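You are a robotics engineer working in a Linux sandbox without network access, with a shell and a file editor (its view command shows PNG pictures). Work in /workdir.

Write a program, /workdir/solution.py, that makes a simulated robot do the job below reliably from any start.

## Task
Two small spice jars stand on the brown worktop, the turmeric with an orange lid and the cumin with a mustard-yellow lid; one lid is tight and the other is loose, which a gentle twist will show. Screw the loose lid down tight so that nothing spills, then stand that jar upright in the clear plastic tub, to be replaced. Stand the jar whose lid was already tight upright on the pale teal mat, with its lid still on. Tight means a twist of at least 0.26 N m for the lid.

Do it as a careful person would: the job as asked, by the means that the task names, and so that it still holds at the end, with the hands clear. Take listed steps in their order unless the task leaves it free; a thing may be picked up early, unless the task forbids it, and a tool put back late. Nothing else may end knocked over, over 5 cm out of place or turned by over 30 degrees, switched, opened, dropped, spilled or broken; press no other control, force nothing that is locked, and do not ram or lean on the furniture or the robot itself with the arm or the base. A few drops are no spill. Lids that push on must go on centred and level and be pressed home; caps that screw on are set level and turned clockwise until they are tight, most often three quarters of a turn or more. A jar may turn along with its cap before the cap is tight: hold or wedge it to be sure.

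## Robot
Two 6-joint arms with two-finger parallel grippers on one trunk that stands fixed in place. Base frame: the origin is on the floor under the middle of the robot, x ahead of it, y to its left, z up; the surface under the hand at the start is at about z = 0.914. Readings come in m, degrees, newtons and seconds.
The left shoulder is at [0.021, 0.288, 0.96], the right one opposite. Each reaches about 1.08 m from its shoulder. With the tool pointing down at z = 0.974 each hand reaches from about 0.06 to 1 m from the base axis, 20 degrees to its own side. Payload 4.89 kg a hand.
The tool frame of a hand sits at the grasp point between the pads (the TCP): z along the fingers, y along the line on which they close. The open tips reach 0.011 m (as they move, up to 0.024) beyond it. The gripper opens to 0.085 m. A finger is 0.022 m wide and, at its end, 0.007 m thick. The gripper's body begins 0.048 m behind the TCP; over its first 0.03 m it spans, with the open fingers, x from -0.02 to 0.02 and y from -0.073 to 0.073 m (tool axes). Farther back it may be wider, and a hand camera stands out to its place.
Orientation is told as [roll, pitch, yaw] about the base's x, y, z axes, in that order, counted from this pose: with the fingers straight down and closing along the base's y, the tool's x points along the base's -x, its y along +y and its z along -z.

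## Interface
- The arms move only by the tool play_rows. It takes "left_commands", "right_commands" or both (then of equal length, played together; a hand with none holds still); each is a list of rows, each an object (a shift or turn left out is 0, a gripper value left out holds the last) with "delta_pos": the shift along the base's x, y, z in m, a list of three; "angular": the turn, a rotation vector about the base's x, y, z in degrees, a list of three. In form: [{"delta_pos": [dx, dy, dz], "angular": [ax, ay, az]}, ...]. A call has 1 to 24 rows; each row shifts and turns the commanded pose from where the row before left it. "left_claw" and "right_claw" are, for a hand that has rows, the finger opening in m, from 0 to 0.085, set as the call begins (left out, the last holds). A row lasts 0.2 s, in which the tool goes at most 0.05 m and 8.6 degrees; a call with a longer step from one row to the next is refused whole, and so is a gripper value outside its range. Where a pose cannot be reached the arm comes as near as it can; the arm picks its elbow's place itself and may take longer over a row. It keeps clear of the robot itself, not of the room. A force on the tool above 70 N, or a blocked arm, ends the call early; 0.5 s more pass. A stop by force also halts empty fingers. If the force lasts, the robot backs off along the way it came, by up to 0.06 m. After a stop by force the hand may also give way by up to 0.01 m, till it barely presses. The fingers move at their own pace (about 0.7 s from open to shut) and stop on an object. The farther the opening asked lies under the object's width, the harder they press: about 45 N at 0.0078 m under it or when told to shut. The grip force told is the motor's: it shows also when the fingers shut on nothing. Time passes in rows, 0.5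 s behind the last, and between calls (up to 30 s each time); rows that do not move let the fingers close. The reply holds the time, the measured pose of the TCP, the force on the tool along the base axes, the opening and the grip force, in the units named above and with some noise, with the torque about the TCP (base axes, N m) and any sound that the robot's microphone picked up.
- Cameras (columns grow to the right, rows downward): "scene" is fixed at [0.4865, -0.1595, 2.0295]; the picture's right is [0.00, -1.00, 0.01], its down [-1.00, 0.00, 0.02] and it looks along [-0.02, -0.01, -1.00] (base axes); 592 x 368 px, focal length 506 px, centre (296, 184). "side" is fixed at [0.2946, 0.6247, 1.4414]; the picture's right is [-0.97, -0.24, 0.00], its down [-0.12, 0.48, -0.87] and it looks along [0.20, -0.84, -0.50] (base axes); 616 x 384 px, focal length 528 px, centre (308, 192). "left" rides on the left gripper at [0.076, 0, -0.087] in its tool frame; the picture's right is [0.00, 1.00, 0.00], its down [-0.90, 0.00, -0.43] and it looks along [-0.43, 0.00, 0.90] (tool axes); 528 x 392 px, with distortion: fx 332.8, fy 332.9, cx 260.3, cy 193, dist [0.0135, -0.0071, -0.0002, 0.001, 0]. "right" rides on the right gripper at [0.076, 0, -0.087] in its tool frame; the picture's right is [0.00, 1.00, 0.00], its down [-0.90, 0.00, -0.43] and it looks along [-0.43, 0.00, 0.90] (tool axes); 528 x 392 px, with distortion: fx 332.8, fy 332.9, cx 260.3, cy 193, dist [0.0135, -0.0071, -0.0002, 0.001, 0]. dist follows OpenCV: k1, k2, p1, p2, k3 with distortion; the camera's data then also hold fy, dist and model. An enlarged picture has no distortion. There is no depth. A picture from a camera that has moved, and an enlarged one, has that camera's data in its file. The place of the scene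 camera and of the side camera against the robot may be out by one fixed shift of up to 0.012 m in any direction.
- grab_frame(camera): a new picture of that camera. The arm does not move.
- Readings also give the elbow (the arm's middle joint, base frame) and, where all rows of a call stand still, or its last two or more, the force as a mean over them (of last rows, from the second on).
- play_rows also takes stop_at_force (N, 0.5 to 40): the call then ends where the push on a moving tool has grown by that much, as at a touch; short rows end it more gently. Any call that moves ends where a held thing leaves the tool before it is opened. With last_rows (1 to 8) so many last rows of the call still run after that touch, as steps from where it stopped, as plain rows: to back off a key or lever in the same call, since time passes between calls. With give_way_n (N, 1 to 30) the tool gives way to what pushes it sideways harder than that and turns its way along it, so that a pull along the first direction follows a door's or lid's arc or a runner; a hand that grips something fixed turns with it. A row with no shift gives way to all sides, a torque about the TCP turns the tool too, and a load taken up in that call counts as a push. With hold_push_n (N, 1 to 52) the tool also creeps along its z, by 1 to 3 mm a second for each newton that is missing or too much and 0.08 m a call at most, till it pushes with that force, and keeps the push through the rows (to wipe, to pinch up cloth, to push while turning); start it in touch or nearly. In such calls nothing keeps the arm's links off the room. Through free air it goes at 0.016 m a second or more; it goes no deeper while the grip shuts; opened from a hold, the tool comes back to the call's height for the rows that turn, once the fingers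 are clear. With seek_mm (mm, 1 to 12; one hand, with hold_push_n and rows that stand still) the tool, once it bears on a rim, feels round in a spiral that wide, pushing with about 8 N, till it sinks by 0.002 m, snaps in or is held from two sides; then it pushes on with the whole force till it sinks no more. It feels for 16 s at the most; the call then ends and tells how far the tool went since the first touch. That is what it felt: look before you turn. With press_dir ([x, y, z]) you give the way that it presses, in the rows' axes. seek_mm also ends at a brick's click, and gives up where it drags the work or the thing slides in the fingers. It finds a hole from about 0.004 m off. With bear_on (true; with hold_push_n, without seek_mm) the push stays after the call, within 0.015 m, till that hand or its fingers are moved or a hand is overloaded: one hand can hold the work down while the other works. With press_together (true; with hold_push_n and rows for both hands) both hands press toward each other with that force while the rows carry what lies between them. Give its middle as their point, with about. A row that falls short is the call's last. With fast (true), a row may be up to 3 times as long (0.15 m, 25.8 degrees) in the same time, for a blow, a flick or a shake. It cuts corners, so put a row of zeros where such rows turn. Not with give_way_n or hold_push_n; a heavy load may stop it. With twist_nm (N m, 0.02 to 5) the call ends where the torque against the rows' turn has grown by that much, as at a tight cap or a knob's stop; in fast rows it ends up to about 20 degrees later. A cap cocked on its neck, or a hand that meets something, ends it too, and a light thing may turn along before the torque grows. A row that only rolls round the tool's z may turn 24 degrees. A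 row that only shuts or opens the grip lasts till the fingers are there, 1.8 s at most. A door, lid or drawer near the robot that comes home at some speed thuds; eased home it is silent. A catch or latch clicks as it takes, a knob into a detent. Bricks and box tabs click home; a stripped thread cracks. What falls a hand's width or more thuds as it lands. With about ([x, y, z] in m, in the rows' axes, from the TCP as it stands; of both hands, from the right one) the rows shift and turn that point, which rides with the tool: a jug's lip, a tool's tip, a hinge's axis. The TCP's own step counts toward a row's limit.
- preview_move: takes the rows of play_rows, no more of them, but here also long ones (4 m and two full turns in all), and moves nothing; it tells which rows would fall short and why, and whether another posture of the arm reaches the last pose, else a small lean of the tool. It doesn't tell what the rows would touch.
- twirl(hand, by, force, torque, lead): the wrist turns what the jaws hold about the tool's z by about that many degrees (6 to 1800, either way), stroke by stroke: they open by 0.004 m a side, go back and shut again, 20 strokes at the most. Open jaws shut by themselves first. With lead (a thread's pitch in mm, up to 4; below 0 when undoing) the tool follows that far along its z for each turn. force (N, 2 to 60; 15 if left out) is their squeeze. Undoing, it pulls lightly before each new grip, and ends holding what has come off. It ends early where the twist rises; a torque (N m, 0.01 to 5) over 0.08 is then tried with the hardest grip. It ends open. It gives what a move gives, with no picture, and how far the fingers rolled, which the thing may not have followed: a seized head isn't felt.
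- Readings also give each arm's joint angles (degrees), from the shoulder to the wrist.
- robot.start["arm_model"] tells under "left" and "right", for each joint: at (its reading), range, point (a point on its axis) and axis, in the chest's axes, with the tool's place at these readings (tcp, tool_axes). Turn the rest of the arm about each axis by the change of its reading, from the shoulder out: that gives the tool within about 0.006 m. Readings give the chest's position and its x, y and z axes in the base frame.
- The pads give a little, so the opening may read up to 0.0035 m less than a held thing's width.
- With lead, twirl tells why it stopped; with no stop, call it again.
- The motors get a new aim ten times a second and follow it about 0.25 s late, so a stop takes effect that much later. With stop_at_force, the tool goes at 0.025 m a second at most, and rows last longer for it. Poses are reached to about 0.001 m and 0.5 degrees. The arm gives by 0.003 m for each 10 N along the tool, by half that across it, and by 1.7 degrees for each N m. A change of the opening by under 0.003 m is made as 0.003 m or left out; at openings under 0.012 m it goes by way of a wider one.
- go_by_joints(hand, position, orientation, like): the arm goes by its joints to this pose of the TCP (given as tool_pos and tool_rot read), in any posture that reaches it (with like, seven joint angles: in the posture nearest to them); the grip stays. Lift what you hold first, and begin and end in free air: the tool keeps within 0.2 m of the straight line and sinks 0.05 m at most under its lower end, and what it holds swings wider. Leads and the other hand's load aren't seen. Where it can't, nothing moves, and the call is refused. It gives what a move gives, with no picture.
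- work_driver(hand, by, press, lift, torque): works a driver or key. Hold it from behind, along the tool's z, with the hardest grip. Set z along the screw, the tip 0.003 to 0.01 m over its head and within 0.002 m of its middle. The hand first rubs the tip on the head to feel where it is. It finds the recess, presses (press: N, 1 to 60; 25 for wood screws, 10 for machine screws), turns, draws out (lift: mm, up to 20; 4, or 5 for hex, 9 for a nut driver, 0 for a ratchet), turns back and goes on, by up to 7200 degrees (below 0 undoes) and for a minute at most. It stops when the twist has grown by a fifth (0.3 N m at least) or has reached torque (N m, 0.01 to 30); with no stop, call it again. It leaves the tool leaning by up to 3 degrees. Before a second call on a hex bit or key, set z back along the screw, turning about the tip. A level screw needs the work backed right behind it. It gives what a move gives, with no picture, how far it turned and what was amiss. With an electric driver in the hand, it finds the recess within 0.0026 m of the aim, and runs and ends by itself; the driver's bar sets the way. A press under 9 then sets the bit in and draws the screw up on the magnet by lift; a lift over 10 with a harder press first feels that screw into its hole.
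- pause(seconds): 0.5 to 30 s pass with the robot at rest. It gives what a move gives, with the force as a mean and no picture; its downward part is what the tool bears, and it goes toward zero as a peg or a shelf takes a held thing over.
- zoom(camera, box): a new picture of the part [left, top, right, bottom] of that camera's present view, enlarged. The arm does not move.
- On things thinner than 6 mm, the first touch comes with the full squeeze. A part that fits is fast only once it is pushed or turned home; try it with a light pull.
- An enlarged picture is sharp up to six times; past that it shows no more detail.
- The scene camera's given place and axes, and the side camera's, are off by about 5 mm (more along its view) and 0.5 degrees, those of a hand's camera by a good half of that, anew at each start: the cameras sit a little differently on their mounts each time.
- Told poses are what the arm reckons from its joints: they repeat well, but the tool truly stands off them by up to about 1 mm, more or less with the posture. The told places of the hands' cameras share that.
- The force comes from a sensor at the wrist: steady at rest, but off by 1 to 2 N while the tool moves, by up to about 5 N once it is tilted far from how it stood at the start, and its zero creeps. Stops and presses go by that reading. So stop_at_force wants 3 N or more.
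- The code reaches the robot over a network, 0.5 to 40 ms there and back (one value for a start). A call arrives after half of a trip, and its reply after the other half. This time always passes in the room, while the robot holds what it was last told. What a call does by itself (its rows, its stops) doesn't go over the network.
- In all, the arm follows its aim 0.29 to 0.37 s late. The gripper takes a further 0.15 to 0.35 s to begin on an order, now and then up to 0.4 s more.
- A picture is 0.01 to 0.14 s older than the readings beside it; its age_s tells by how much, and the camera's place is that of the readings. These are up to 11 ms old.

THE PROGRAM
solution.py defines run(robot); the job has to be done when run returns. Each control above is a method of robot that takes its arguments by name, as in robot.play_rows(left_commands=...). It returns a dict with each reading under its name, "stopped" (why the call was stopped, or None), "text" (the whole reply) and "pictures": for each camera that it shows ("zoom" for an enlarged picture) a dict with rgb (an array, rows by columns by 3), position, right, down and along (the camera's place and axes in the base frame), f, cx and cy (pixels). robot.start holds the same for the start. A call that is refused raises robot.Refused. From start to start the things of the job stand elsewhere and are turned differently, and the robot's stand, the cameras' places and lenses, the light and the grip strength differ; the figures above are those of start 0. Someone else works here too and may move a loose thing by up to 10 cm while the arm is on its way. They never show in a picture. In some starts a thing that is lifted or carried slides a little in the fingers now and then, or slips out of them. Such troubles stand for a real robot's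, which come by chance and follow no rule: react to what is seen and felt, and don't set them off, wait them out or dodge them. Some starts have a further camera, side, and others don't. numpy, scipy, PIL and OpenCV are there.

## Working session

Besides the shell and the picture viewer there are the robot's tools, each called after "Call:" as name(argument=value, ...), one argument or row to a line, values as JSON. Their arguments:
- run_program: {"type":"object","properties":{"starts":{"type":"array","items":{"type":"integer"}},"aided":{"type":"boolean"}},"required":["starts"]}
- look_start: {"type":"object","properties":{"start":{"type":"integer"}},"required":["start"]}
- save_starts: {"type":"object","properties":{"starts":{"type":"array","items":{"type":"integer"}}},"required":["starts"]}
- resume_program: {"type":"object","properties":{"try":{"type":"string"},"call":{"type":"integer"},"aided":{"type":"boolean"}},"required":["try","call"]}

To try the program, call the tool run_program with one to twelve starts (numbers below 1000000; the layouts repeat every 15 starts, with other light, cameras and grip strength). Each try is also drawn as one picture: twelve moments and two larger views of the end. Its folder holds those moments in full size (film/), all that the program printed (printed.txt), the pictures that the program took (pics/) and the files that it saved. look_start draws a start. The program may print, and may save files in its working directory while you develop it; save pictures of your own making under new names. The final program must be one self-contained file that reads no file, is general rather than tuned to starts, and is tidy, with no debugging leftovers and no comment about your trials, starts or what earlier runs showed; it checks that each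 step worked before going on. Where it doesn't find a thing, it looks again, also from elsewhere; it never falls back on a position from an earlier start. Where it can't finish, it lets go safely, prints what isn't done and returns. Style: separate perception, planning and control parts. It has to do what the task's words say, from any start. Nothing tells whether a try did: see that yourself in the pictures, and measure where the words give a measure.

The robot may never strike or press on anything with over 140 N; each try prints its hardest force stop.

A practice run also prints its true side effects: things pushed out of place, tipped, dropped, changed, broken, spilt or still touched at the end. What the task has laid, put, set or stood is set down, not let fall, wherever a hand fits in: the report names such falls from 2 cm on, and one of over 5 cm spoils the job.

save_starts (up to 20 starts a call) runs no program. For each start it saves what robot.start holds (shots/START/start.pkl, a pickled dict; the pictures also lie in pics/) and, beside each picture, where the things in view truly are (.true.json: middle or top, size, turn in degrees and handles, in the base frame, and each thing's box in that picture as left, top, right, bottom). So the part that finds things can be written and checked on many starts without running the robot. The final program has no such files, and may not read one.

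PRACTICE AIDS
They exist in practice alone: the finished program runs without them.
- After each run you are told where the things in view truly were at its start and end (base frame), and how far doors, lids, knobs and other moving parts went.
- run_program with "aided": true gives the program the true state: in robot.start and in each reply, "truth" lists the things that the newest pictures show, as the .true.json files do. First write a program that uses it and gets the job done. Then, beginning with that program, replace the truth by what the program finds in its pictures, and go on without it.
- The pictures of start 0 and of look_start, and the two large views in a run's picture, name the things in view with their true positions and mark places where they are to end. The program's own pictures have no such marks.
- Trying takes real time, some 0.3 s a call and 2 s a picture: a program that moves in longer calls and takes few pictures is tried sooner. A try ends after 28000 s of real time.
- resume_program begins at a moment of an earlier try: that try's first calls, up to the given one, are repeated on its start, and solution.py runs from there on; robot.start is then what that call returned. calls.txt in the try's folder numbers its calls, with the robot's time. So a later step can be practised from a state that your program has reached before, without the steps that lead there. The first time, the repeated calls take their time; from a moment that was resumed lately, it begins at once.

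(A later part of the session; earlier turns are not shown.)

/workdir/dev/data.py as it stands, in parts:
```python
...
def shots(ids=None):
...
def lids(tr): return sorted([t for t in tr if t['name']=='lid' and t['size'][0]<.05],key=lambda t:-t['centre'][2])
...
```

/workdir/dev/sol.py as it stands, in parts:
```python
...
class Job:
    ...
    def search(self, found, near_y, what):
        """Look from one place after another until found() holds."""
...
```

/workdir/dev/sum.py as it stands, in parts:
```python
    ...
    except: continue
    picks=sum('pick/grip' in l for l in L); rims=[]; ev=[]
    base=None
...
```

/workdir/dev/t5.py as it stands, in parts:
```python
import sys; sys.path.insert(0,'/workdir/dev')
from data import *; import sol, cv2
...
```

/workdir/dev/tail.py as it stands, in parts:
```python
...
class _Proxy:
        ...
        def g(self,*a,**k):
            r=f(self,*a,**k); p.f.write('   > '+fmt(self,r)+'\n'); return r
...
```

View /workdir/runs/010_start10/film.png

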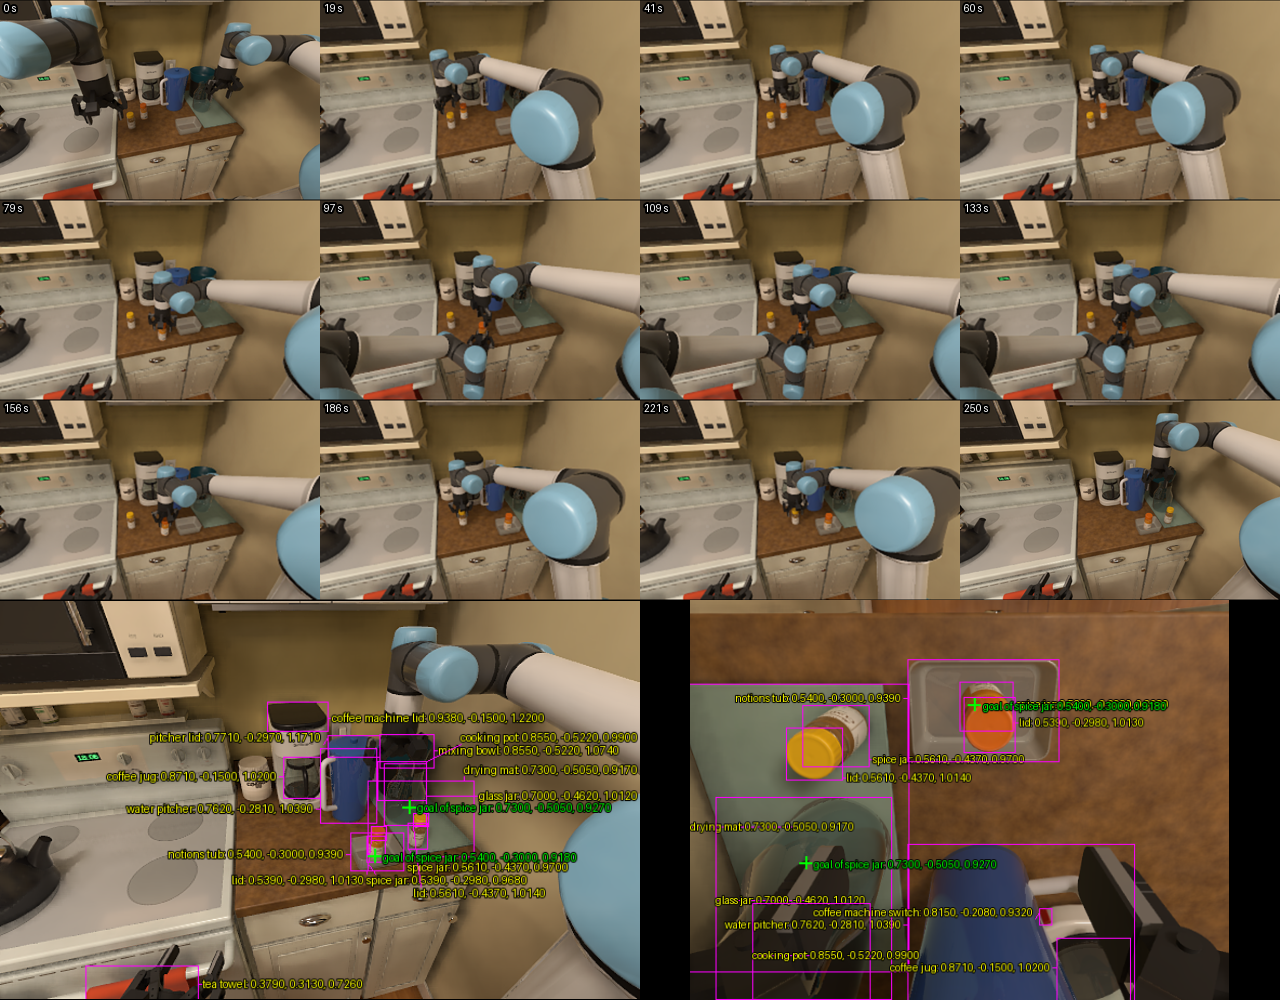

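Call:
run_program(
  starts=[20,21,22,23,24,25,26,27,28,29,30,33],
  aided=true,
)

```text
start 20: the program ran to its end; ended at 194 s after 162 calls; force stops 0; side effects: none; picture: runs/011_start20/film.png
truly, at the start (base frame, m): spice jar middle [0.682, 0.029, 0.964], turned 56.0 degrees; notions tub top [0.59, -0.25, 0.918], turned -94.0 degrees; spice jar middle [0.596, 0.053, 0.964], turned -144.0 degrees; drying mat middle [0.78, -0.455, 0.917], turned -90.0 degrees; lid middle [0.596, 0.053, 1.008], turned -144.0 degrees; notions tub middle [0.59, -0.25, 0.939], turned -90.0 degrees; pitcher lid middle [0.821, -0.247, 1.171], turned -62.0 degrees; lid middle [0.682, 0.029, 1.011], turned 56.0 degrees; glass jar middle [0.75, -0.412, 1.012], turned -90.0 degrees; water pitcher middle [0.812, -0.231, 1.039], turned -62.0 degrees; microwave start button middle [0.722, 0.189, 1.444], slid to -0.0 (shut 0.0, open 0.002); microwave stop button middle [0.722, 0.233, 1.444], slid to -0.0 (shut 0.0, open 0.002)
truly, at the end (base frame, m): spice jar middle [0.59, -0.25, 0.968], turned 37.0 degrees; notions tub top [0.59, -0.25, 0.918], turned -94.0 degrees; spice jar middle [0.613, -0.39, 0.97], turned -144.0 degrees; drying mat middle [0.78, -0.455, 0.917], turned -90.0 degrees; lid middle [0.613, -0.39, 1.014], turned -144.0 degrees; lid middle [0.59, -0.25, 1.013], turned 137.0 degrees; pitcher lid middle [0.821, -0.247, 1.171], turned -62.0 degrees; glass jar middle [0.75, -0.412, 1.012], turned -90.0 degrees; notions tub middle [0.59, -0.25, 0.939], turned -90.0 degrees; water pitcher middle [0.812, -0.231, 1.039], turned -62.0 degrees; mixing bowl middle [0.905, -0.472, 1.074], turned -90.0 degrees; cooking pot middle [0.905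, -0.472, 0.99], turned -90.0 degrees; coffee machine switch middle [0.865, -0.158, 0.932], turned to -7.0 degrees (shut -7.0, open 7.0); coffee jug middle [0.921, -0.1, 1.02], turned 180.0 degrees; tea towel middle [0.429, 0.363, 0.726], its own corners [[0.416, 0.467, 0.6], [0.421, 0.27, 0.592], [0.446, 0.264, 0.635], [0.445, 0.459, 0.631]], 9% lying open; corner cupboard drawer middle [0.721, -0.403, 0.766], slid to 0.0 (shut 0.0, open 0.38)
truly, parts that move: microwave start button slides from 0 (shut) to 2 (open) mm: -0 at the start, -0 to -0 on the way, -0 at the end; microwave stop button slides from 0 (shut) to 2 (open) mm: -0 at the start, -0 to -0 on the way, -0 at the end; coffee machine switch turns from -7 (shut) to 7 (open) degrees: -7 at the start, -7 to -7 on the way, -7 at the end; corner cupboard drawer slides from 0 (shut) to 380 (open) mm: 0 at the start, 0 to 0 on the way, 0 at the end; coffee machine lid turns from 0 (shut) to 100 (open) degrees: -0 at the start, -0 to -0 on the way, -0 at the end; pan cupboard drawer slides from 0 (shut) to 380 (open) mm: 0 at the start, 0 to 0 on the way, 0 at the end
Done: the orange lid was loose and is tight; its jar is in the tub, the yellow one on the mat.
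calls 162 pics 58 t 194.5 cpu 7

start 21: the program ran to its end; ended at 183 s after 150 calls; force stops 0; side effects: none; picture: runs/011_start21/film.png
truly, at the start (base frame, m): spice jar middle [0.51, -0.036, 0.964], turned 5.0 degrees; notions tub top [0.54, -0.3, 0.918], turned -94.0 degrees; spice jar middle [0.621, -0.046, 0.964], turned 10.0 degrees; drying mat middle [0.73, -0.505, 0.917], turned -90.0 degrees; lid middle [0.51, -0.036, 1.011], turned 5.0 degrees; lid middle [0.621, -0.046, 1.008], turned 10.0 degrees; notions tub middle [0.54, -0.3, 0.939], turned -90.0 degrees; microwave start button middle [0.672, 0.14, 1.444], slid to -0.0 (shut 0.0, open 0.002); glass jar middle [0.7, -0.462, 1.012], turned -90.0 degrees; microwave stop button middle [0.672, 0.184, 1.444], slid to -0.0 (shut 0.0, open 0.002); pitcher lid middle [0.771, -0.297, 1.171], turned -62.0 degrees; water pitcher middle [0.762, -0.281, 1.039], turned -62.0 degrees
truly, at the end (base frame, m): spice jar middle [0.538, -0.299, 0.968], turned -15.0 degrees; spice jar middle [0.563, -0.439, 0.97], turned 10.0 degrees; drying mat middle [0.73, -0.505, 0.917], turned -90.0 degrees; lid middle [0.538, -0.299, 1.013], turned 83.0 degrees; lid middle [0.563, -0.439, 1.014], turned 10.0 degrees; pitcher lid middle [0.771, -0.297, 1.171], turned -62.0 degrees; notions tub middle [0.54, -0.3, 0.939], turned -90.0 degrees; water pitcher middle [0.762, -0.281, 1.039], turned -62.0 degrees; glass jar middle [0.7, -0.462, 1.012], turned -90.0 degrees; coffee machine switch middle [0.815, -0.208, 0.932], turned to -7.0 degrees (shut -7.0, open 7.0); mixing bowl middle [0.855, -0.522, 1.074], turned -90.0 degrees; tea towel middle [0.379, 0.313, 0.726], its own corners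 [[0.366, 0.417, 0.6], [0.371, 0.22, 0.592], [0.396, 0.214, 0.635], [0.395, 0.409, 0.631]], 9% lying open; coffee jug middle [0.871, -0.15, 1.02], turned 180.0 degrees; cooking pot middle [0.855, -0.522, 0.99], turned -90.0 degrees; coffee machine lid middle [0.938, -0.149, 1.22], turned to -0.0 degrees (shut 0.0, open 100.0)
truly, parts that move: microwave start button slides from 0 (shut) to 2 (open) mm: -0 at the start, -0 to -0 on the way, -0 at the end; microwave stop button slides from 0 (shut) to 2 (open) mm: -0 at the start, -0 to -0 on the way, -0 at the end; coffee machine switch turns from -7 (shut) to 7 (open) degrees: -7 at the start, -7 to -7 on the way, -7 at the end; coffee machine lid turns from 0 (shut) to 100 (open) degrees: -0 at the start, -0 to -0 on the way, -0 at the end; front right burner knob turns from 0 (shut) to -180 (open) degrees: 0 at the start, 0 to 0 on the way, 0 at the end; pan cupboard drawer slides from 0 (shut) to 380 (open) mm: 0 at the start, 0 to 0 on the way, 0 at the end; corner cupboard drawer slides from 0 (shut) to 380 (open) mm: 0 at the start, 0 to 0 on the way, 0 at the end
Done: the orange lid was loose and is tight; its jar is in the tub, the yellow one on the mat.
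calls 150 pics 52 t 183.1 cpu 7

start 22: the program ran to its end; ended at 280 s after 222 calls; force stops 0; side effects: none; picture: runs/011_start22/film.png
truly, at the start (base frame, m): spice jar middle [0.574, 0.089, 0.964], turned 115.0 degrees; notions tub top [0.54, -0.25, 0.918], turned -94.0 degrees; spice jar middle [0.666, 0.056, 0.964], turned 170.0 degrees; drying mat middle [0.73, -0.455, 0.917], turned -90.0 degrees; lid middle [0.574, 0.089, 1.011], turned 115.0 degrees; lid middle [0.666, 0.056, 1.008], turned 170.0 degrees; pitcher lid middle [0.771, -0.247, 1.171], turned -62.0 degrees; notions tub middle [0.54, -0.25, 0.939], turned -90.0 degrees; microwave start button middle [0.672, 0.189, 1.444], slid to -0.0 (shut 0.0, open 0.002); water pitcher middle [0.762, -0.231, 1.039], turned -62.0 degrees; microwave stop button middle [0.672, 0.233, 1.444], slid to -0.0 (shut 0.0, open 0.002); glass jar middle [0.7, -0.412, 1.012], turned -90.0 degrees; front right burner knob middle [0.93, 0.215, 1.12], turned to 0.0 degrees (shut 0.0, open -180.0); rear right burner knob middle [0.93, 0.295, 1.12], turned to 0.0 degrees (shut 0.0, open -180.0); mixing bowl middle [0.855, -0.472, 1.074], turned -90.0 degrees; microwave time dial middle [0.663, 0.211, 1.574], turned to 0.0 degrees (shut 0.0, open 330.0)
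truly, at the end (base frame, m): spice jar middle [0.539, -0.251, 0.968], turned 15.0 degrees; notions tub top [0.54, -0.25, 0.918], turned -94.0 degrees; spice jar middle [0.561, -0.394, 0.97], turned 166.0 degrees; drying mat middle [0.73, -0.455, 0.917], turned -90.0 degrees; lid middle [0.539, -0.251, 1.013], turned 114.0 degrees; lid middle [0.561, -0.394, 1.014], turned 166.0 degrees; pitcher lid middle [0.771, -0.247, 1.171], turned -62.0 degrees; glass jar middle [0.7, -0.412, 1.012], turned -90.0 degrees; notions tub middle [0.54, -0.25, 0.939], turned -90.0 degrees; water pitcher middle [0.762, -0.231, 1.039], turned -62.0 degrees; mixing bowl middle [0.855, -0.472, 1.074], turned -90.0 degrees; coffee machine switch middle [0.815, -0.158, 0.932], turned to -7.0 degrees (shut -7.0, open 7.0); cooking pot middle [0.855, -0.472, 0.99], turned -90.0 degrees; tea towel middle [0.379, 0.363, 0.726], its own corners [[0.366, 0.467, 0.6], [0.371, 0.27, 0.592], [0.396, 0.264, 0.635], [0.395, 0.459, 0.631]], 9% lying open; coffee jug middle [0.871, -0.1, 1.02], turned 180.0 degrees; corner cupboard drawer middle [0.671, -0.403, 0.766], slid to 0.0 (shut 0.0, open 0.38)
truly, parts that move: microwave start button slides from 0 (shut) to 2 (open) mm: -0 at the start, -0 to -0 on the way, -0 at the end; microwave stop button slides from 0 (shut) to 2 (open) mm: -0 at the start, -0 to -0 on the way, -0 at the end; front right burner knob turns from 0 (shut) to -180 (open) degrees: 0 at the start, 0 to 0 on the way, 0 at the end; rear right burner knob turns from 0 (shut) to -180 (open) degrees: 0 at the start, 0 to 0 on the way, 0 at the end; microwave time dial turns from 0 (shut) to 330 (open) degrees: 0 at the start, 0 to 0 on the way, 0 at the end; coffee machine switch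 turns from -7 (shut) to 7 (open) degrees: -7 at the start, -7 to -7 on the way, -7 at the end; corner cupboard drawer slides from 0 (shut) to 380 (open) mm: 0 at the start, 0 to 0 on the way, 0 at the end; coffee machine lid turns from 0 (shut) to 100 (open) degrees: -0 at the start, -0 to -0 on the way, -0 at the end
Done: the orange lid was loose and is tight; its jar is in the tub, the yellow one on the mat.
calls 222 pics 76 t 279.7 cpu 9

start 23: the program ran to its end; ended at 202 s after 156 calls; force stops 0; side effects: none; picture: runs/011_start23/film.png
truly, at the start (base frame, m): spice jar middle [0.7, -0.022, 0.964], turned 11.0 degrees; notions tub top [0.54, -0.25, 0.918], turned -94.0 degrees; spice jar middle [0.54, 0.023, 0.964], turned 42.0 degrees; drying mat middle [0.73, -0.455, 0.917], turned -90.0 degrees; lid middle [0.54, 0.023, 1.008], turned 42.0 degrees; notions tub middle [0.54, -0.25, 0.939], turned -90.0 degrees; lid middle [0.7, -0.022, 1.011], turned 11.0 degrees; pitcher lid middle [0.771, -0.247, 1.171], turned -62.0 degrees; glass jar middle [0.7, -0.412, 1.012], turned -90.0 degrees; water pitcher middle [0.762, -0.231, 1.039], turned -62.0 degrees; mixing bowl middle [0.855, -0.472, 1.074], turned -90.0 degrees
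truly, at the end (base frame, m): spice jar middle [0.538, -0.25, 0.968], turned -14.0 degrees; notions tub top [0.54, -0.25, 0.918], turned -94.0 degrees; spice jar middle [0.562, -0.39, 0.97], turned 45.0 degrees; drying mat middle [0.73, -0.455, 0.917], turned -90.0 degrees; lid middle [0.562, -0.39, 1.014], turned 45.0 degrees; lid middle [0.538, -0.25, 1.013], turned 85.0 degrees; pitcher lid middle [0.771, -0.247, 1.171], turned -62.0 degrees; glass jar middle [0.7, -0.412, 1.012], turned -90.0 degrees; notions tub middle [0.54, -0.25, 0.939], turned -90.0 degrees; water pitcher middle [0.762, -0.231, 1.039], turned -62.0 degrees; mixing bowl middle [0.855, -0.472, 1.074], turned -90.0 degrees; coffee machine switch middle [0.815, -0.158, 0.932], turned to -7.0 degrees (shut -7.0, open 7.0); cooking pot middle [0.855, -0.472, 0.99], turned -90.0 degrees; tea towel middle [0.379, 0.363, 0.726], its own corners [[0.366, 0.467, 0.6], [0.371, 0.27, 0.592], [0.396, 0.264, 0.635], [0.395, 0.459, 0.631]], 9% lying open; coffee jug middle [0.871, -0.1, 1.02], turned 180.0 degrees; corner cupboard drawer middle [0.671, -0.403, 0.766], slid to 0.0 (shut 0.0, open 0.38)
truly, parts that move: coffee machine switch turns from -7 (shut) to 7 (open) degrees: -7 at the start, -7 to -7 on the way, -7 at the end; corner cupboard drawer slides from 0 (shut) to 380 (open) mm: 0 at the start, 0 to 0 on the way, 0 at the end; coffee machine lid turns from 0 (shut) to 100 (open) degrees: -0 at the start, -0 to -0 on the way, -0 at the end; pan cupboard drawer slides from 0 (shut) to 380 (open) mm: 0 at the start, 0 to 0 on the way, 0 at the end
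Done: the orange lid was loose and is tight; its jar is in the tub, the yellow one on the mat.
calls 156 pics 55 t 202.1 cpu 6

start 24: the program ran to its end; ended at 202 s after 150 calls; force stops 0; side effects: none; picture: runs/011_start24/film.png
truly, at the start (base frame, m): spice jar middle [0.64, 0.001, 0.964], turned 79.0 degrees; notions tub top [0.49, -0.25, 0.918], turned -94.0 degrees; spice jar middle [0.516, 0.001, 0.964], turned 170.0 degrees; drying mat middle [0.68, -0.455, 0.917], turned -90.0 degrees; lid middle [0.516, 0.001, 1.008], turned 170.0 degrees; pitcher lid middle [0.721, -0.247, 1.171], turned -62.0 degrees; notions tub middle [0.49, -0.25, 0.939], turned -90.0 degrees; glass jar middle [0.65, -0.412, 1.012], turned -90.0 degrees; lid middle [0.64, 0.001, 1.011], turned 79.0 degrees; water pitcher middle [0.712, -0.231, 1.039], turned -62.0 degrees; mixing bowl middle [0.805, -0.472, 1.074], turned -90.0 degrees
truly, at the end (base frame, m): spice jar middle [0.488, -0.251, 0.968], turned 56.0 degrees; notions tub top [0.49, -0.25, 0.918], turned -94.0 degrees; spice jar middle [0.51, -0.39, 0.97], turned 170.0 degrees; drying mat middle [0.68, -0.455, 0.917], turned -90.0 degrees; lid middle [0.51, -0.39, 1.014], turned 170.0 degrees; lid middle [0.488, -0.251, 1.013], turned 157.0 degrees; pitcher lid middle [0.721, -0.247, 1.171], turned -62.0 degrees; glass jar middle [0.65, -0.412, 1.012], turned -90.0 degrees; notions tub middle [0.49, -0.25, 0.939], turned -90.0 degrees; water pitcher middle [0.712, -0.231, 1.039], turned -62.0 degrees; mixing bowl middle [0.805, -0.472, 1.074], turned -90.0 degrees; coffee machine switch middle [0.765, -0.158, 0.932], turned to -7.0 degrees (shut -7.0, open 7.0); cooking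 pot middle [0.805, -0.472, 0.99], turned -90.0 degrees; tea towel middle [0.329, 0.363, 0.726], its own corners [[0.316, 0.467, 0.6], [0.321, 0.27, 0.592], [0.346, 0.264, 0.635], [0.345, 0.459, 0.631]], 9% lying open; coffee jug middle [0.821, -0.1, 1.02], turned 180.0 degrees; corner cupboard drawer middle [0.621, -0.403, 0.766], slid to 0.0 (shut 0.0, open 0.38)
truly, parts that move: coffee machine switch turns from -7 (shut) to 7 (open) degrees: -7 at the start, -7 to -7 on the way, -7 at the end; corner cupboard drawer slides from 0 (shut) to 380 (open) mm: 0 at the start, 0 to 0 on the way, 0 at the end; coffee machine lid turns from 0 (shut) to 100 (open) degrees: -0 at the start, -0 to -0 on the way, -0 at the end; pan cupboard drawer slides from 0 (shut) to 380 (open) mm: 0 at the start, 0 to 0 on the way, 0 at the end
Done: the orange lid was loose and is tight; its jar is in the tub, the yellow one on the mat.
calls 150 pics 52 t 202.3 cpu 7

start 25: the program ran to its end; ended at 239 s after 172 calls; force stops 0; side effects: none; picture: runs/011_start25/film.png
truly, at the start (base frame, m): spice jar middle [0.692, -0.07, 0.964], turned -159.0 degrees; notions tub top [0.54, -0.3, 0.918], turned -94.0 degrees; spice jar middle [0.627, 0.011, 0.964], turned -114.0 degrees; drying mat middle [0.73, -0.505, 0.917], turned -90.0 degrees; kettle lid middle [0.624, 0.641, 1.054], turned 110.0 degrees; stove kettle middle [0.63, 0.625, 1.029], turned 110.0 degrees; notions tub middle [0.54, -0.3, 0.939], turned -90.0 degrees; pitcher lid middle [0.771, -0.297, 1.171], turned -62.0 degrees; water pitcher middle [0.762, -0.281, 1.039], turned -62.0 degrees; glass jar middle [0.7, -0.462, 1.012], turned -90.0 degrees; lid middle [0.692, -0.07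, 1.011], turned -159.0 degrees; lid middle [0.627, 0.011, 1.008], turned -114.0 degrees
truly, at the end (base frame, m): spice jar middle [0.538, -0.3, 0.968], turned 176.0 degrees; spice jar middle [0.559, -0.441, 0.97], turned -104.0 degrees; drying mat middle [0.73, -0.505, 0.917], turned -90.0 degrees; lid middle [0.538, -0.3, 1.013], turned -85.0 degrees; lid middle [0.559, -0.441, 1.014], turned -104.0 degrees; pitcher lid middle [0.771, -0.297, 1.171], turned -62.0 degrees; notions tub middle [0.54, -0.3, 0.939], turned -90.0 degrees; water pitcher middle [0.762, -0.281, 1.039], turned -62.0 degrees; glass jar middle [0.7, -0.462, 1.012], turned -90.0 degrees; coffee machine switch middle [0.815, -0.208, 0.932], turned to -7.0 degrees (shut -7.0, open 7.0); mixing bowl middle [0.855, -0.522, 1.074], turned -90.0 degrees; tea towel middle [0.379, 0.313, 0.726], its own corners [[0.366, 0.417, 0.6], [0.371, 0.22, 0.592], [0.396, 0.214, 0.635], [0.395, 0.409, 0.631]], 9% lying open; coffee jug middle [0.871, -0.15, 1.02], turned 180.0 degrees; cooking pot middle [0.855, -0.522, 0.99], turned -90.0 degrees; coffee machine lid middle [0.938, -0.149, 1.22], turned to -0.0 degrees (shut 0.0, open 100.0)
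truly, parts that move: microwave stop button slides from 0 (shut) to 2 (open) mm: -0 at the start, -0 to -0 on the way, -0 at the end; coffee machine switch turns from -7 (shut) to 7 (open) degrees: -7 at the start, -7 to -7 on the way, -7 at the end; coffee machine lid turns from 0 (shut) to 100 (open) degrees: -0 at the start, -0 to -0 on the way, -0 at the end; microwave start button slides from 0 (shut) to 2 (open) mm: -0 at the start, -0 to -0 on the way, -0 at the end; front right burner knob turns from 0 (shut) to -180 (open) degrees: 0 at the start, 0 to 0 on the way, 0 at the end; pan cupboard drawer slides from 0 (shut) to 380 (open) mm: 0 at the start, 0 to 0 on the way, 0 at the end; corner cupboard drawer slides from 0 (shut) to 380 (open) mm: 0 at the start, 0 to 0 on the way, 0 at the end
Done: the orange lid was loose and is tight; its jar is in the tub, the yellow one on the mat.
calls 172 pics 58 t 238.5 cpu 8

start 26: the program ran to its end; ended at 179 s after 150 calls; force stops 0; side effects: none; picture: runs/011_start26/film.png
truly, at the start (base frame, m): spice jar middle [0.577, -0.087, 0.964], turned 50.0 degrees; notions tub top [0.59, -0.3, 0.918], turned -94.0 degrees; spice jar middle [0.675, -0.076, 0.964], turned 101.0 degrees; drying mat middle [0.78, -0.505, 0.917], turned -90.0 degrees; lid middle [0.577, -0.087, 1.011], turned 50.0 degrees; lid middle [0.675, -0.076, 1.008], turned 101.0 degrees; notions tub middle [0.59, -0.3, 0.939], turned -90.0 degrees; pitcher lid middle [0.821, -0.297, 1.171], turned -62.0 degrees; glass jar middle [0.75, -0.462, 1.012], turned -90.0 degrees; water pitcher middle [0.812, -0.281, 1.039], turned -62.0 degrees; microwave start button middle [0.722, 0.14, 1.444], slid to -0.0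 (shut 0.0, open 0.002); microwave stop button middle [0.722, 0.184, 1.444], slid to -0.0 (shut 0.0, open 0.002)
truly, at the end (base frame, m): spice jar middle [0.589, -0.301, 0.968], turned 26.0 degrees; notions tub top [0.59, -0.3, 0.918], turned -94.0 degrees; spice jar middle [0.61, -0.441, 0.97], turned 101.0 degrees; drying mat middle [0.78, -0.505, 0.917], turned -90.0 degrees; lid middle [0.589, -0.301, 1.013], turned 125.0 degrees; lid middle [0.61, -0.441, 1.014], turned 101.0 degrees; pitcher lid middle [0.821, -0.297, 1.171], turned -62.0 degrees; notions tub middle [0.59, -0.3, 0.939], turned -90.0 degrees; water pitcher middle [0.812, -0.281, 1.039], turned -62.0 degrees; glass jar middle [0.75, -0.462, 1.012], turned -90.0 degrees; coffee machine switch middle [0.865, -0.208, 0.932], turned to -7.0 degrees (shut -7.0, open 7.0); mixing bowl middle [0.905, -0.522, 1.074], turned -90.0 degrees; tea towel middle [0.429, 0.313, 0.726], its own corners [[0.416, 0.417, 0.6], [0.421, 0.22, 0.592], [0.446, 0.214, 0.635], [0.445, 0.409, 0.631]], 9% lying open; coffee jug middle [0.921, -0.15, 1.02], turned 180.0 degrees; cooking pot middle [0.905, -0.522, 0.99], turned -90.0 degrees; coffee machine lid middle [0.988, -0.149, 1.22], turned to -0.0 degrees (shut 0.0, open 100.0)
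truly, parts that move: microwave start button slides from 0 (shut) to 2 (open) mm: -0 at the start, -0 to -0 on the way, -0 at the end; microwave stop button slides from 0 (shut) to 2 (open) mm: -0 at the start, -0 to -0 on the way, -0 at the end; coffee machine switch turns from -7 (shut) to 7 (open) degrees: -7 at the start, -7 to -7 on the way, -7 at the end; coffee machine lid turns from 0 (shut) to 100 (open) degrees: -0 at the start, -0 to -0 on the way, -0 at the end; pan cupboard drawer slides from 0 (shut) to 380 (open) mm: 0 at the start, 0 to 0 on the way, 0 at the end; corner cupboard drawer slides from 0 (shut) to 380 (open) mm: 0 at the start, 0 to 0 on the way, 0 at the end
Done: the orange lid was loose and is tight; its jar is in the tub, the yellow one on the mat.
calls 150 pics 52 t 178.6 cpu 8

start 27: the program ran to its end; ended at 218 s after 172 calls; force stops 0; side effects: none; picture: runs/011_start27/film.png
truly, at the start (base frame, m): spice jar middle [0.705, -0.007, 0.964], turned 52.0 degrees; notions tub top [0.54, -0.25, 0.918], turned -94.0 degrees; spice jar middle [0.546, 0.06, 0.964], turned -126.0 degrees; drying mat middle [0.73, -0.455, 0.917], turned -90.0 degrees; lid middle [0.546, 0.06, 1.008], turned -126.0 degrees; notions tub middle [0.54, -0.25, 0.939], turned -90.0 degrees; lid middle [0.705, -0.007, 1.011], turned 52.0 degrees; glass jar middle [0.7, -0.412, 1.012], turned -90.0 degrees; pitcher lid middle [0.771, -0.247, 1.171], turned -62.0 degrees; water pitcher middle [0.762, -0.231, 1.039], turned -62.0 degrees
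truly, at the end (base frame, m): spice jar middle [0.539, -0.249, 0.968], turned 21.0 degrees; spice jar middle [0.562, -0.39, 0.97], turned -126.0 degrees; drying mat middle [0.73, -0.455, 0.917], turned -90.0 degrees; lid middle [0.562, -0.39, 1.014], turned -126.0 degrees; lid middle [0.539, -0.249, 1.013], turned 121.0 degrees; pitcher lid middle [0.771, -0.247, 1.171], turned -62.0 degrees; glass jar middle [0.7, -0.412, 1.012], turned -90.0 degrees; notions tub middle [0.54, -0.25, 0.939], turned -90.0 degrees; water pitcher middle [0.762, -0.231, 1.039], turned -62.0 degrees; mixing bowl middle [0.855, -0.472, 1.074], turned -90.0 degrees; cooking pot middle [0.855, -0.472, 0.99], turned -90.0 degrees; tea towel middle [0.379, 0.363, 0.726], its own corners [[0.366, 0.467, 0.6], [0.371, 0.27, 0.592], [0.396, 0.264, 0.635], [0.395, 0.459, 0.631]], 9% lying open; coffee jug middle [0.871, -0.1, 1.02], turned 180.0 degrees; corner cupboard drawer middle [0.671, -0.403, 0.766], slid to 0.0 (shut 0.0, open 0.38); coffee machine lid middle [0.938, -0.099, 1.22], turned to -0.0 degrees (shut 0.0, open 100.0)
truly, parts that move: coffee machine switch turns from -7 (shut) to 7 (open) degrees: -7 at the start, -7 to -7 on the way, -7 at the end; corner cupboard drawer slides from 0 (shut) to 380 (open) mm: 0 at the start, 0 to 0 on the way, 0 at the end; coffee machine lid turns from 0 (shut) to 100 (open) degrees: -0 at the start, -0 to -0 on the way, -0 at the end; pan cupboard drawer slides from 0 (shut) to 380 (open) mm: 0 at the start, 0 to 0 on the way, 0 at the end
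Done: the orange lid was loose and is tight; its jar is in the tub, the yellow one on the mat.
calls 172 pics 61 t 218.4 cpu 7

start 28: the program ran to its end; ended at 205 s after 156 calls; force stops 0; side effects: none; picture: runs/011_start28/film.png
truly, at the start (base frame, m): spice jar middle [0.658, 0.045, 0.964], turned 116.0 degrees; notions tub top [0.49, -0.25, 0.918], turned -94.0 degrees; spice jar middle [0.496, 0.108, 0.964], turned 20.0 degrees; drying mat middle [0.68, -0.455, 0.917], turned -90.0 degrees; lid middle [0.496, 0.108, 1.008], turned 20.0 degrees; glass jar middle [0.65, -0.412, 1.012], turned -90.0 degrees; lid middle [0.658, 0.045, 1.011], turned 116.0 degrees; pitcher lid middle [0.721, -0.247, 1.171], turned -62.0 degrees; notions tub middle [0.49, -0.25, 0.939], turned -90.0 degrees; water pitcher middle [0.712, -0.231, 1.039], turned -62.0 degrees; mixing bowl middle [0.805, -0.472, 1.074], turned -90.0 degrees; cooking pot middle [0.805, -0.472, 0.99], turned -90.0 degrees; lid middle [0.91, 0.065, 1.048], turned -80.0 degrees; coffee machine switch middle [0.765, -0.158, 0.932], turned to -7.0 degrees (shut -7.0, open 7.0); corner cupboard drawer middle [0.621, -0.403, 0.766], slid to 0.0 (shut 0.0, open 0.38); coffee jug middle [0.821, -0.1, 1.02], turned 180.0 degrees
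truly, at the end (base frame, m): spice jar middle [0.49, -0.25, 0.968], turned 96.0 degrees; spice jar middle [0.513, -0.39, 0.97], turned 30.0 degrees; drying mat middle [0.68, -0.455, 0.917], turned -90.0 degrees; lid middle [0.513, -0.39, 1.014], turned 30.0 degrees; lid middle [0.49, -0.25, 1.013], turned -165.0 degrees; pitcher lid middle [0.721, -0.247, 1.171], turned -62.0 degrees; glass jar middle [0.65, -0.412, 1.012], turned -90.0 degrees; notions tub middle [0.49, -0.25, 0.939], turned -90.0 degrees; water pitcher middle [0.712, -0.231, 1.039], turned -62.0 degrees; mixing bowl middle [0.805, -0.472, 1.074], turned -90.0 degrees; coffee machine switch middle [0.765, -0.158, 0.932], turned to -7.0 degrees (shut -7.0, open 7.0); cooking pot middle [0.805, -0.472, 0.99], turned -90.0 degrees; tea towel middle [0.329, 0.363, 0.726], its own corners [[0.316, 0.467, 0.6], [0.321, 0.27, 0.592], [0.346, 0.264, 0.635], [0.345, 0.459, 0.631]], 9% lying open; coffee jug middle [0.821, -0.1, 1.02], turned 180.0 degrees; corner cupboard drawer middle [0.621, -0.403, 0.766], slid to 0.0 (shut 0.0, open 0.38); coffee machine lid middle [0.888, -0.1, 1.22], turned to -0.0 degrees (shut 0.0, open 100.0)
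truly, parts that move: coffee machine switch turns from -7 (shut) to 7 (open) degrees: -7 at the start, -7 to -7 on the way, -7 at the end; corner cupboard drawer slides from 0 (shut) to 380 (open) mm: 0 at the start, 0 to 0 on the way, 0 at the end; coffee machine lid turns from 0 (shut) to 100 (open) degrees: -0 at the start, -0 to -0 on the way, -0 at the end; pan cupboard drawer slides from 0 (shut) to 380 (open) mm: 0 at the start, 0 to 0 on the way, 0 at the end
Done: the orange lid was loose and is tight; its jar is in the tub, the yellow one on the mat.
calls 156 pics 55 t 204.7 cpu 7

start 29: the program ran to its end; ended at 221 s after 183 calls; force stops 0; side effects: none; picture: runs/011_start29/film.png
truly, at the start (base frame, m): spice jar middle [0.545, 0.053, 0.964], turned -4.0 degrees; notions tub top [0.59, -0.25, 0.918], turned -94.0 degrees; spice jar middle [0.619, -0.035, 0.964], turned 174.0 degrees; drying mat middle [0.78, -0.455, 0.917], turned -90.0 degrees; lid middle [0.545, 0.053, 1.011], turned -4.0 degrees; notions tub middle [0.59, -0.25, 0.939], turned -90.0 degrees; lid middle [0.619, -0.035, 1.008], turned 174.0 degrees; pitcher lid middle [0.821, -0.247, 1.171], turned -62.0 degrees; glass jar middle [0.75, -0.412, 1.012], turned -90.0 degrees; water pitcher middle [0.812, -0.231, 1.039], turned -62.0 degrees
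truly, at the end (base frame, m): spice jar middle [0.589, -0.25, 0.968], turned -15.0 degrees; notions tub top [0.59, -0.25, 0.918], turned -94.0 degrees; spice jar middle [0.613, -0.391, 0.97], turned 167.0 degrees; drying mat middle [0.78, -0.455, 0.917], turned -90.0 degrees; lid middle [0.613, -0.391, 1.014], turned 167.0 degrees; lid middle [0.589, -0.25, 1.013], turned 83.0 degrees; pitcher lid middle [0.821, -0.247, 1.171], turned -62.0 degrees; glass jar middle [0.75, -0.412, 1.012], turned -90.0 degrees; notions tub middle [0.59, -0.25, 0.939], turned -90.0 degrees; water pitcher middle [0.812, -0.231, 1.039], turned -62.0 degrees; mixing bowl middle [0.905, -0.472, 1.074], turned -90.0 degrees; coffee machine switch middle [0.865, -0.158, 0.932], turned to -7.0 degrees (shut -7.0, open 7.0); cooking pot middle [0.905, -0.472, 0.99], turned -90.0 degrees; tea towel middle [0.429, 0.363, 0.726], its own corners [[0.416, 0.467, 0.6], [0.421, 0.27, 0.592], [0.446, 0.264, 0.635], [0.445, 0.459, 0.631]], 9% lying open; coffee jug middle [0.921, -0.1, 1.02], turned 180.0 degrees; corner cupboard drawer middle [0.721, -0.403, 0.766], slid to 0.0 (shut 0.0, open 0.38)
truly, parts that move: coffee machine switch turns from -7 (shut) to 7 (open) degrees: -7 at the start, -7 to -7 on the way, -7 at the end; corner cupboard drawer slides from 0 (shut) to 380 (open) mm: 0 at the start, 0 to 0 on the way, 0 at the end; coffee machine lid turns from 0 (shut) to 100 (open) degrees: -0 at the start, -0 to -0 on the way, -0 at the end; pan cupboard drawer slides from 0 (shut) to 380 (open) mm: 0 at the start, 0 to 0 on the way, 0 at the end
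Done: the orange lid was loose and is tight; its jar is in the tub, the yellow one on the mat.
calls 183 pics 66 t 221.0 cpu 7

start 30: the program ran to its end; ended at 214 s after 159 calls; force stops 0; side effects: none; picture: runs/011_start30/film.png
truly, at the start (base frame, m): spice jar middle [0.612, -0.015, 0.964], turned 102.0 degrees; notions tub top [0.49, -0.25, 0.918], turned -94.0 degrees; spice jar middle [0.538, 0.089, 0.964], turned -126.0 degrees; drying mat middle [0.68, -0.455, 0.917], turned -90.0 degrees; lid middle [0.538, 0.089, 1.008], turned -126.0 degrees; lid middle [0.612, -0.015, 1.011], turned 102.0 degrees; pitcher lid middle [0.721, -0.247, 1.171], turned -62.0 degrees; notions tub middle [0.49, -0.25, 0.939], turned -90.0 degrees; glass jar middle [0.65, -0.412, 1.012], turned -90.0 degrees; water pitcher middle [0.712, -0.231, 1.039], turned -62.0 degrees; mixing bowl middle [0.805, -0.472, 1.074], turned -90.0 degrees
truly, at the end (base frame, m): spice jar middle [0.489, -0.251, 0.968], turned 83.0 degrees; notions tub top [0.49, -0.25, 0.918], turned -94.0 degrees; spice jar middle [0.51, -0.39, 0.97], turned 179.0 degrees; drying mat middle [0.68, -0.455, 0.917], turned -90.0 degrees; lid middle [0.51, -0.39, 1.014], turned 179.0 degrees; lid middle [0.489, -0.251, 1.013], turned -178.0 degrees; pitcher lid middle [0.721, -0.247, 1.171], turned -62.0 degrees; notions tub middle [0.49, -0.25, 0.939], turned -90.0 degrees; glass jar middle [0.65, -0.412, 1.012], turned -90.0 degrees; water pitcher middle [0.712, -0.231, 1.039], turned -62.0 degrees; mixing bowl middle [0.805, -0.472, 1.074], turned -90.0 degrees; coffee machine switch middle [0.765, -0.158, 0.932], turned to -7.0 degrees (shut -7.0, open 7.0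); cooking pot middle [0.805, -0.472, 0.99], turned -90.0 degrees; tea towel middle [0.329, 0.363, 0.726], its own corners [[0.316, 0.467, 0.6], [0.321, 0.27, 0.592], [0.346, 0.264, 0.635], [0.345, 0.459, 0.631]], 9% lying open; coffee jug middle [0.821, -0.1, 1.02], turned 180.0 degrees; corner cupboard drawer middle [0.621, -0.403, 0.766], slid to 0.0 (shut 0.0, open 0.38)
truly, parts that move: coffee machine switch turns from -7 (shut) to 7 (open) degrees: -7 at the start, -7 to -7 on the way, -7 at the end; corner cupboard drawer slides from 0 (shut) to 380 (open) mm: 0 at the start, 0 to 0 on the way, 0 at the end; coffee machine lid turns from 0 (shut) to 100 (open) degrees: -0 at the start, -0 to -0 on the way, -0 at the end; pan cupboard drawer slides from 0 (shut) to 380 (open) mm: 0 at the start, 0 to 0 on the way, 0 at the end
Done: the orange lid was loose and is tight; its jar is in the tub, the yellow one on the mat.
calls 159 pics 55 t 213.6 cpu 7

start 33: the program ran to its end; ended at 185 s after 153 calls; force stops 0; side effects: none; picture: runs/011_start33/film.png
truly, at the start (base frame, m): spice jar middle [0.455, -0.013, 0.964], turned -176.0 degrees; notions tub top [0.49, -0.25, 0.918], turned -94.0 degrees; spice jar middle [0.473, 0.112, 0.964], turned -166.0 degrees; drying mat middle [0.68, -0.455, 0.917], turned -90.0 degrees; lid middle [0.473, 0.112, 1.008], turned -166.0 degrees; lid middle [0.455, -0.013, 1.011], turned -176.0 degrees; pitcher lid middle [0.721, -0.247, 1.171], turned -62.0 degrees; notions tub middle [0.49, -0.25, 0.939], turned -90.0 degrees; water pitcher middle [0.712, -0.231, 1.039], turned -62.0 degrees; glass jar middle [0.65, -0.412, 1.012], turned -90.0 degrees; microwave start button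 middle [0.622, 0.19, 1.444], slid to -0.0 (shut 0.0, open 0.002); microwave stop button middle [0.622, 0.234, 1.444], slid to -0.0 (shut 0.0, open 0.002); mixing bowl middle [0.805, -0.472, 1.074], turned -90.0 degrees; front right burner knob middle [0.88, 0.215, 1.12], turned to 0.0 degrees (shut 0.0, open -180.0); coffee jug middle [0.821, -0.1, 1.02], turned 180.0 degrees
truly, at the end (base frame, m): spice jar middle [0.489, -0.251, 0.968], turned 163.0 degrees; notions tub top [0.49, -0.25, 0.918], turned -94.0 degrees; spice jar middle [0.51, -0.391, 0.97], turned -145.0 degrees; drying mat middle [0.68, -0.455, 0.917], turned -90.0 degrees; lid middle [0.51, -0.391, 1.014], turned -145.0 degrees; lid middle [0.489, -0.251, 1.013], turned -97.0 degrees; pitcher lid middle [0.721, -0.247, 1.171], turned -62.0 degrees; glass jar middle [0.65, -0.412, 1.012], turned -90.0 degrees; notions tub middle [0.49, -0.25, 0.939], turned -90.0 degrees; water pitcher middle [0.712, -0.231, 1.039], turned -62.0 degrees; mixing bowl middle [0.805, -0.472, 1.074], turned -90.0 degrees; coffee machine switch middle [0.765, -0.158, 0.932], turned to -7.0 degrees (shut -7.0, open 7.0); cooking pot middle [0.805, -0.472, 0.99], turned -90.0 degrees; tea towel middle [0.329, 0.363, 0.726], its own corners [[0.316, 0.467, 0.6], [0.321, 0.27, 0.592], [0.346, 0.264, 0.635], [0.345, 0.459, 0.631]], 9% lying open; coffee jug middle [0.821, -0.1, 1.02], turned 180.0 degrees; corner cupboard drawer middle [0.621, -0.403, 0.766], slid to 0.0 (shut 0.0, open 0.38)
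truly, parts that move: microwave start button slides from 0 (shut) to 2 (open) mm: -0 at the start, -0 to -0 on the way, -0 at the end; microwave stop button slides from 0 (shut) to 2 (open) mm: -0 at the start, -0 to -0 on the way, -0 at the end; front right burner knob turns from 0 (shut) to -180 (open) degrees: 0 at the start, 0 to 0 on the way, 0 at the end; coffee machine switch turns from -7 (shut) to 7 (open) degrees: -7 at the start, -7 to -7 on the way, -7 at the end; corner cupboard drawer slides from 0 (shut) to 380 (open) mm: 0 at the start, 0 to 0 on the way, 0 at the end; coffee machine lid turns from 0 (shut) to 100 (open) degrees: -0 at the start, -0 to -0 on the way, -0 at the end; pan cupboard drawer slides from 0 (shut) to 380 (open) mm: 0 at the start, 0 to 0 on the way, 0 at the end
Done: the orange lid was loose and is tight; its jar is in the tub, the yellow one on the mat.
calls 153 pics 55 t 185.5 cpu 8
```

```bash
cd /workdir; python dev/sum.py 011
```

```text
011_start20 T 0.4 search 6 eye ['[ 0.3 -0.8 -3. ]'] | | | Done:
011_start21 T 0.43 search 6 eye ['[-0.7  0.6 -0.1]'] | | | Done:
011_start22 T 0.42 search 6 eye ['[ 2.1  1.9 -3.1]'] | 16@1.003 | 13@1.003 | | 16@1.004 | 6@1.058 6@1.064 6@1.064 | 14@1.004 | 6@1.009 | 6@1.010 | Done:
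011_start23 T 0.43 search 6 eye ['[ 1.  -0.6 -2. ]'] | | | Done:
011_start24 T 0.4 search 6 eye ['[ 0.2 -1.7 -2.1]'] | | | Done:
011_start25 T 0.43 search 6 eye ['[ 0.4 -0.1 -3.2]'] | 14@1.004 | | | Done:
011_start26 T 0.4 search 6 eye ['[-1.7  0.1 -2. ]'] | | | Done:
011_start27 T 0.4 search 6 eye ['[-2.3 -0.9  0.5]'] | | 14@1.004 | | Done:
011_start28 T 0.39 search 6 eye ['[ 2.5 -1.2  1. ]'] | | | Done:
011_start29 T 0.43 search 6 eye ['[-2.7 -0.6 -4.2]'] | | 4@1.004 | | 16@1.005 | Done:
011_start30 T 0.45 search 6 eye ['[-1.2  3.  -6.7]'] | | | Done:
011_start33 T 0.43 search 6 eye ['[ 0.9 -0.4 -7.3]'] | | | Done:
```

```bash
cd /workdir; cat > dev/ev.py <<'E'
import sys,glob,re,numpy as np
for d in sorted(glob.glob('/workdir/runs/'+sys.argv[1]+'*')):
    L=open(d+'/log.txt').read().split('\n'); prev=None; grip=0; out=[]; n=0; base=0
    for i,l in enumerate(L):
        m=re.search(r' r \[.* g(\d+) ',l); g0=grip
        if m: grip=int(m.group(1))
        J=[np.array(eval(x)) for x in re.findall(r' J(\[.*?\])',l)]
        if len(J)==2 or len(J)==1:
            if prev is not None and grip<5 and g0<5:
                for j in J:
                    if len(prev)==2 and min(np.linalg.norm(j-p) for p in prev)>.005: out.append('JUMP %s %s->%s'%(l.split()[:3],[p.tolist() for p in prev],j.tolist()))
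            prev=J
        t=re.findall(r'\] t(\d+)',l)
        if t and max(map(int,t))>6: out.append('tilt%s@%s'%(t,l.split()[0]))
        if '> rim' in l and 'None' not in l:
            v=float(l.split()[-1])
            if 'pick/' in L[i-1]: base=v; n=0
            else:
                n+=1
                if v-base>9: out.append('big@leg%d'%n)
    if out: print(d.split('/')[-1],' '.join(out)[:400])
E
python dev/ev.py 009;python dev/ev.py 01
```

```text
009_start6 big@leg1
010_start10 big@leg1 big@leg2
010_start11 big@leg3 JUMP ['100', '143.8', 'travel/rise'] [[0.571, -0.195, 0.965], [0.675, -0.076, 0.964]]->[0.57, -0.2, 0.964]
010_start7 big@leg2 big@leg3 big@leg1
011_start22 big@leg5 big@leg1 big@leg4 big@leg1
011_start25 big@leg1
011_start27 big@leg1
011_start29 big@leg2
```

```bash
cd /workdir; cat > dev/ev2.py <<'E'
import sys; sys.path.insert(0,'/workdir/dev')
from data import *; import re
lay={}
for s,_,c,p,T,st in shots(range(15)): lay[int(s[1:])]=[np.array(t['centre'][:2]) for t in lids(T)]
for d in sorted(glob.glob('/workdir/runs/'+sys.argv[1]+'*')):
    k=int(d.split('start')[-1].split('_')[0])%15; L=open(d+'/log.txt').read().split('\n')
    G=[np.array(eval(re.search(r' r (\[.*?\])',l).group(1)))[:2] for l in L if 'pick/grip' in l]
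    dd=[min(np.linalg.norm(g-p) for g in G) for p in lay[k]] if G else [9]
    tub=[eval(l[l.rindex('tub')+4:]) for l in L if '> seen' in l and not l.endswith('None')]
    sp=np.ptp(np.array(tub)[:,:2],axis=0).max()
    print(d.split('/')[-1][4:],(np.array(dd)*1000).round().astype(int).tolist(),'tub%.0f'%(sp*1000),end='; ')
E
python dev/ev2.py 01
```

```text
start10 [1, 2] tub5; start11 [1, 1] tub2; start12 [1, 1] tub5; start13 [2, 1] tub4; start14 [0, 2] tub3; start7 [1, 1] tub3; start8 [1, 2] tub2; start20 [1, 1] tub4; start21 [2, 2] tub1; start22 [1, 2] tub3; start23 [0, 0] tub2; start24 [1, 0] tub3; start25 [2, 1] tub2; start26 [2, 1] tub5; start27 [2, 0] tub3; start28 [0, 1] tub4; start29 [1, 1] tub8; start30 [1, 2] tub5; start33 [1, 1] tub4; 
```

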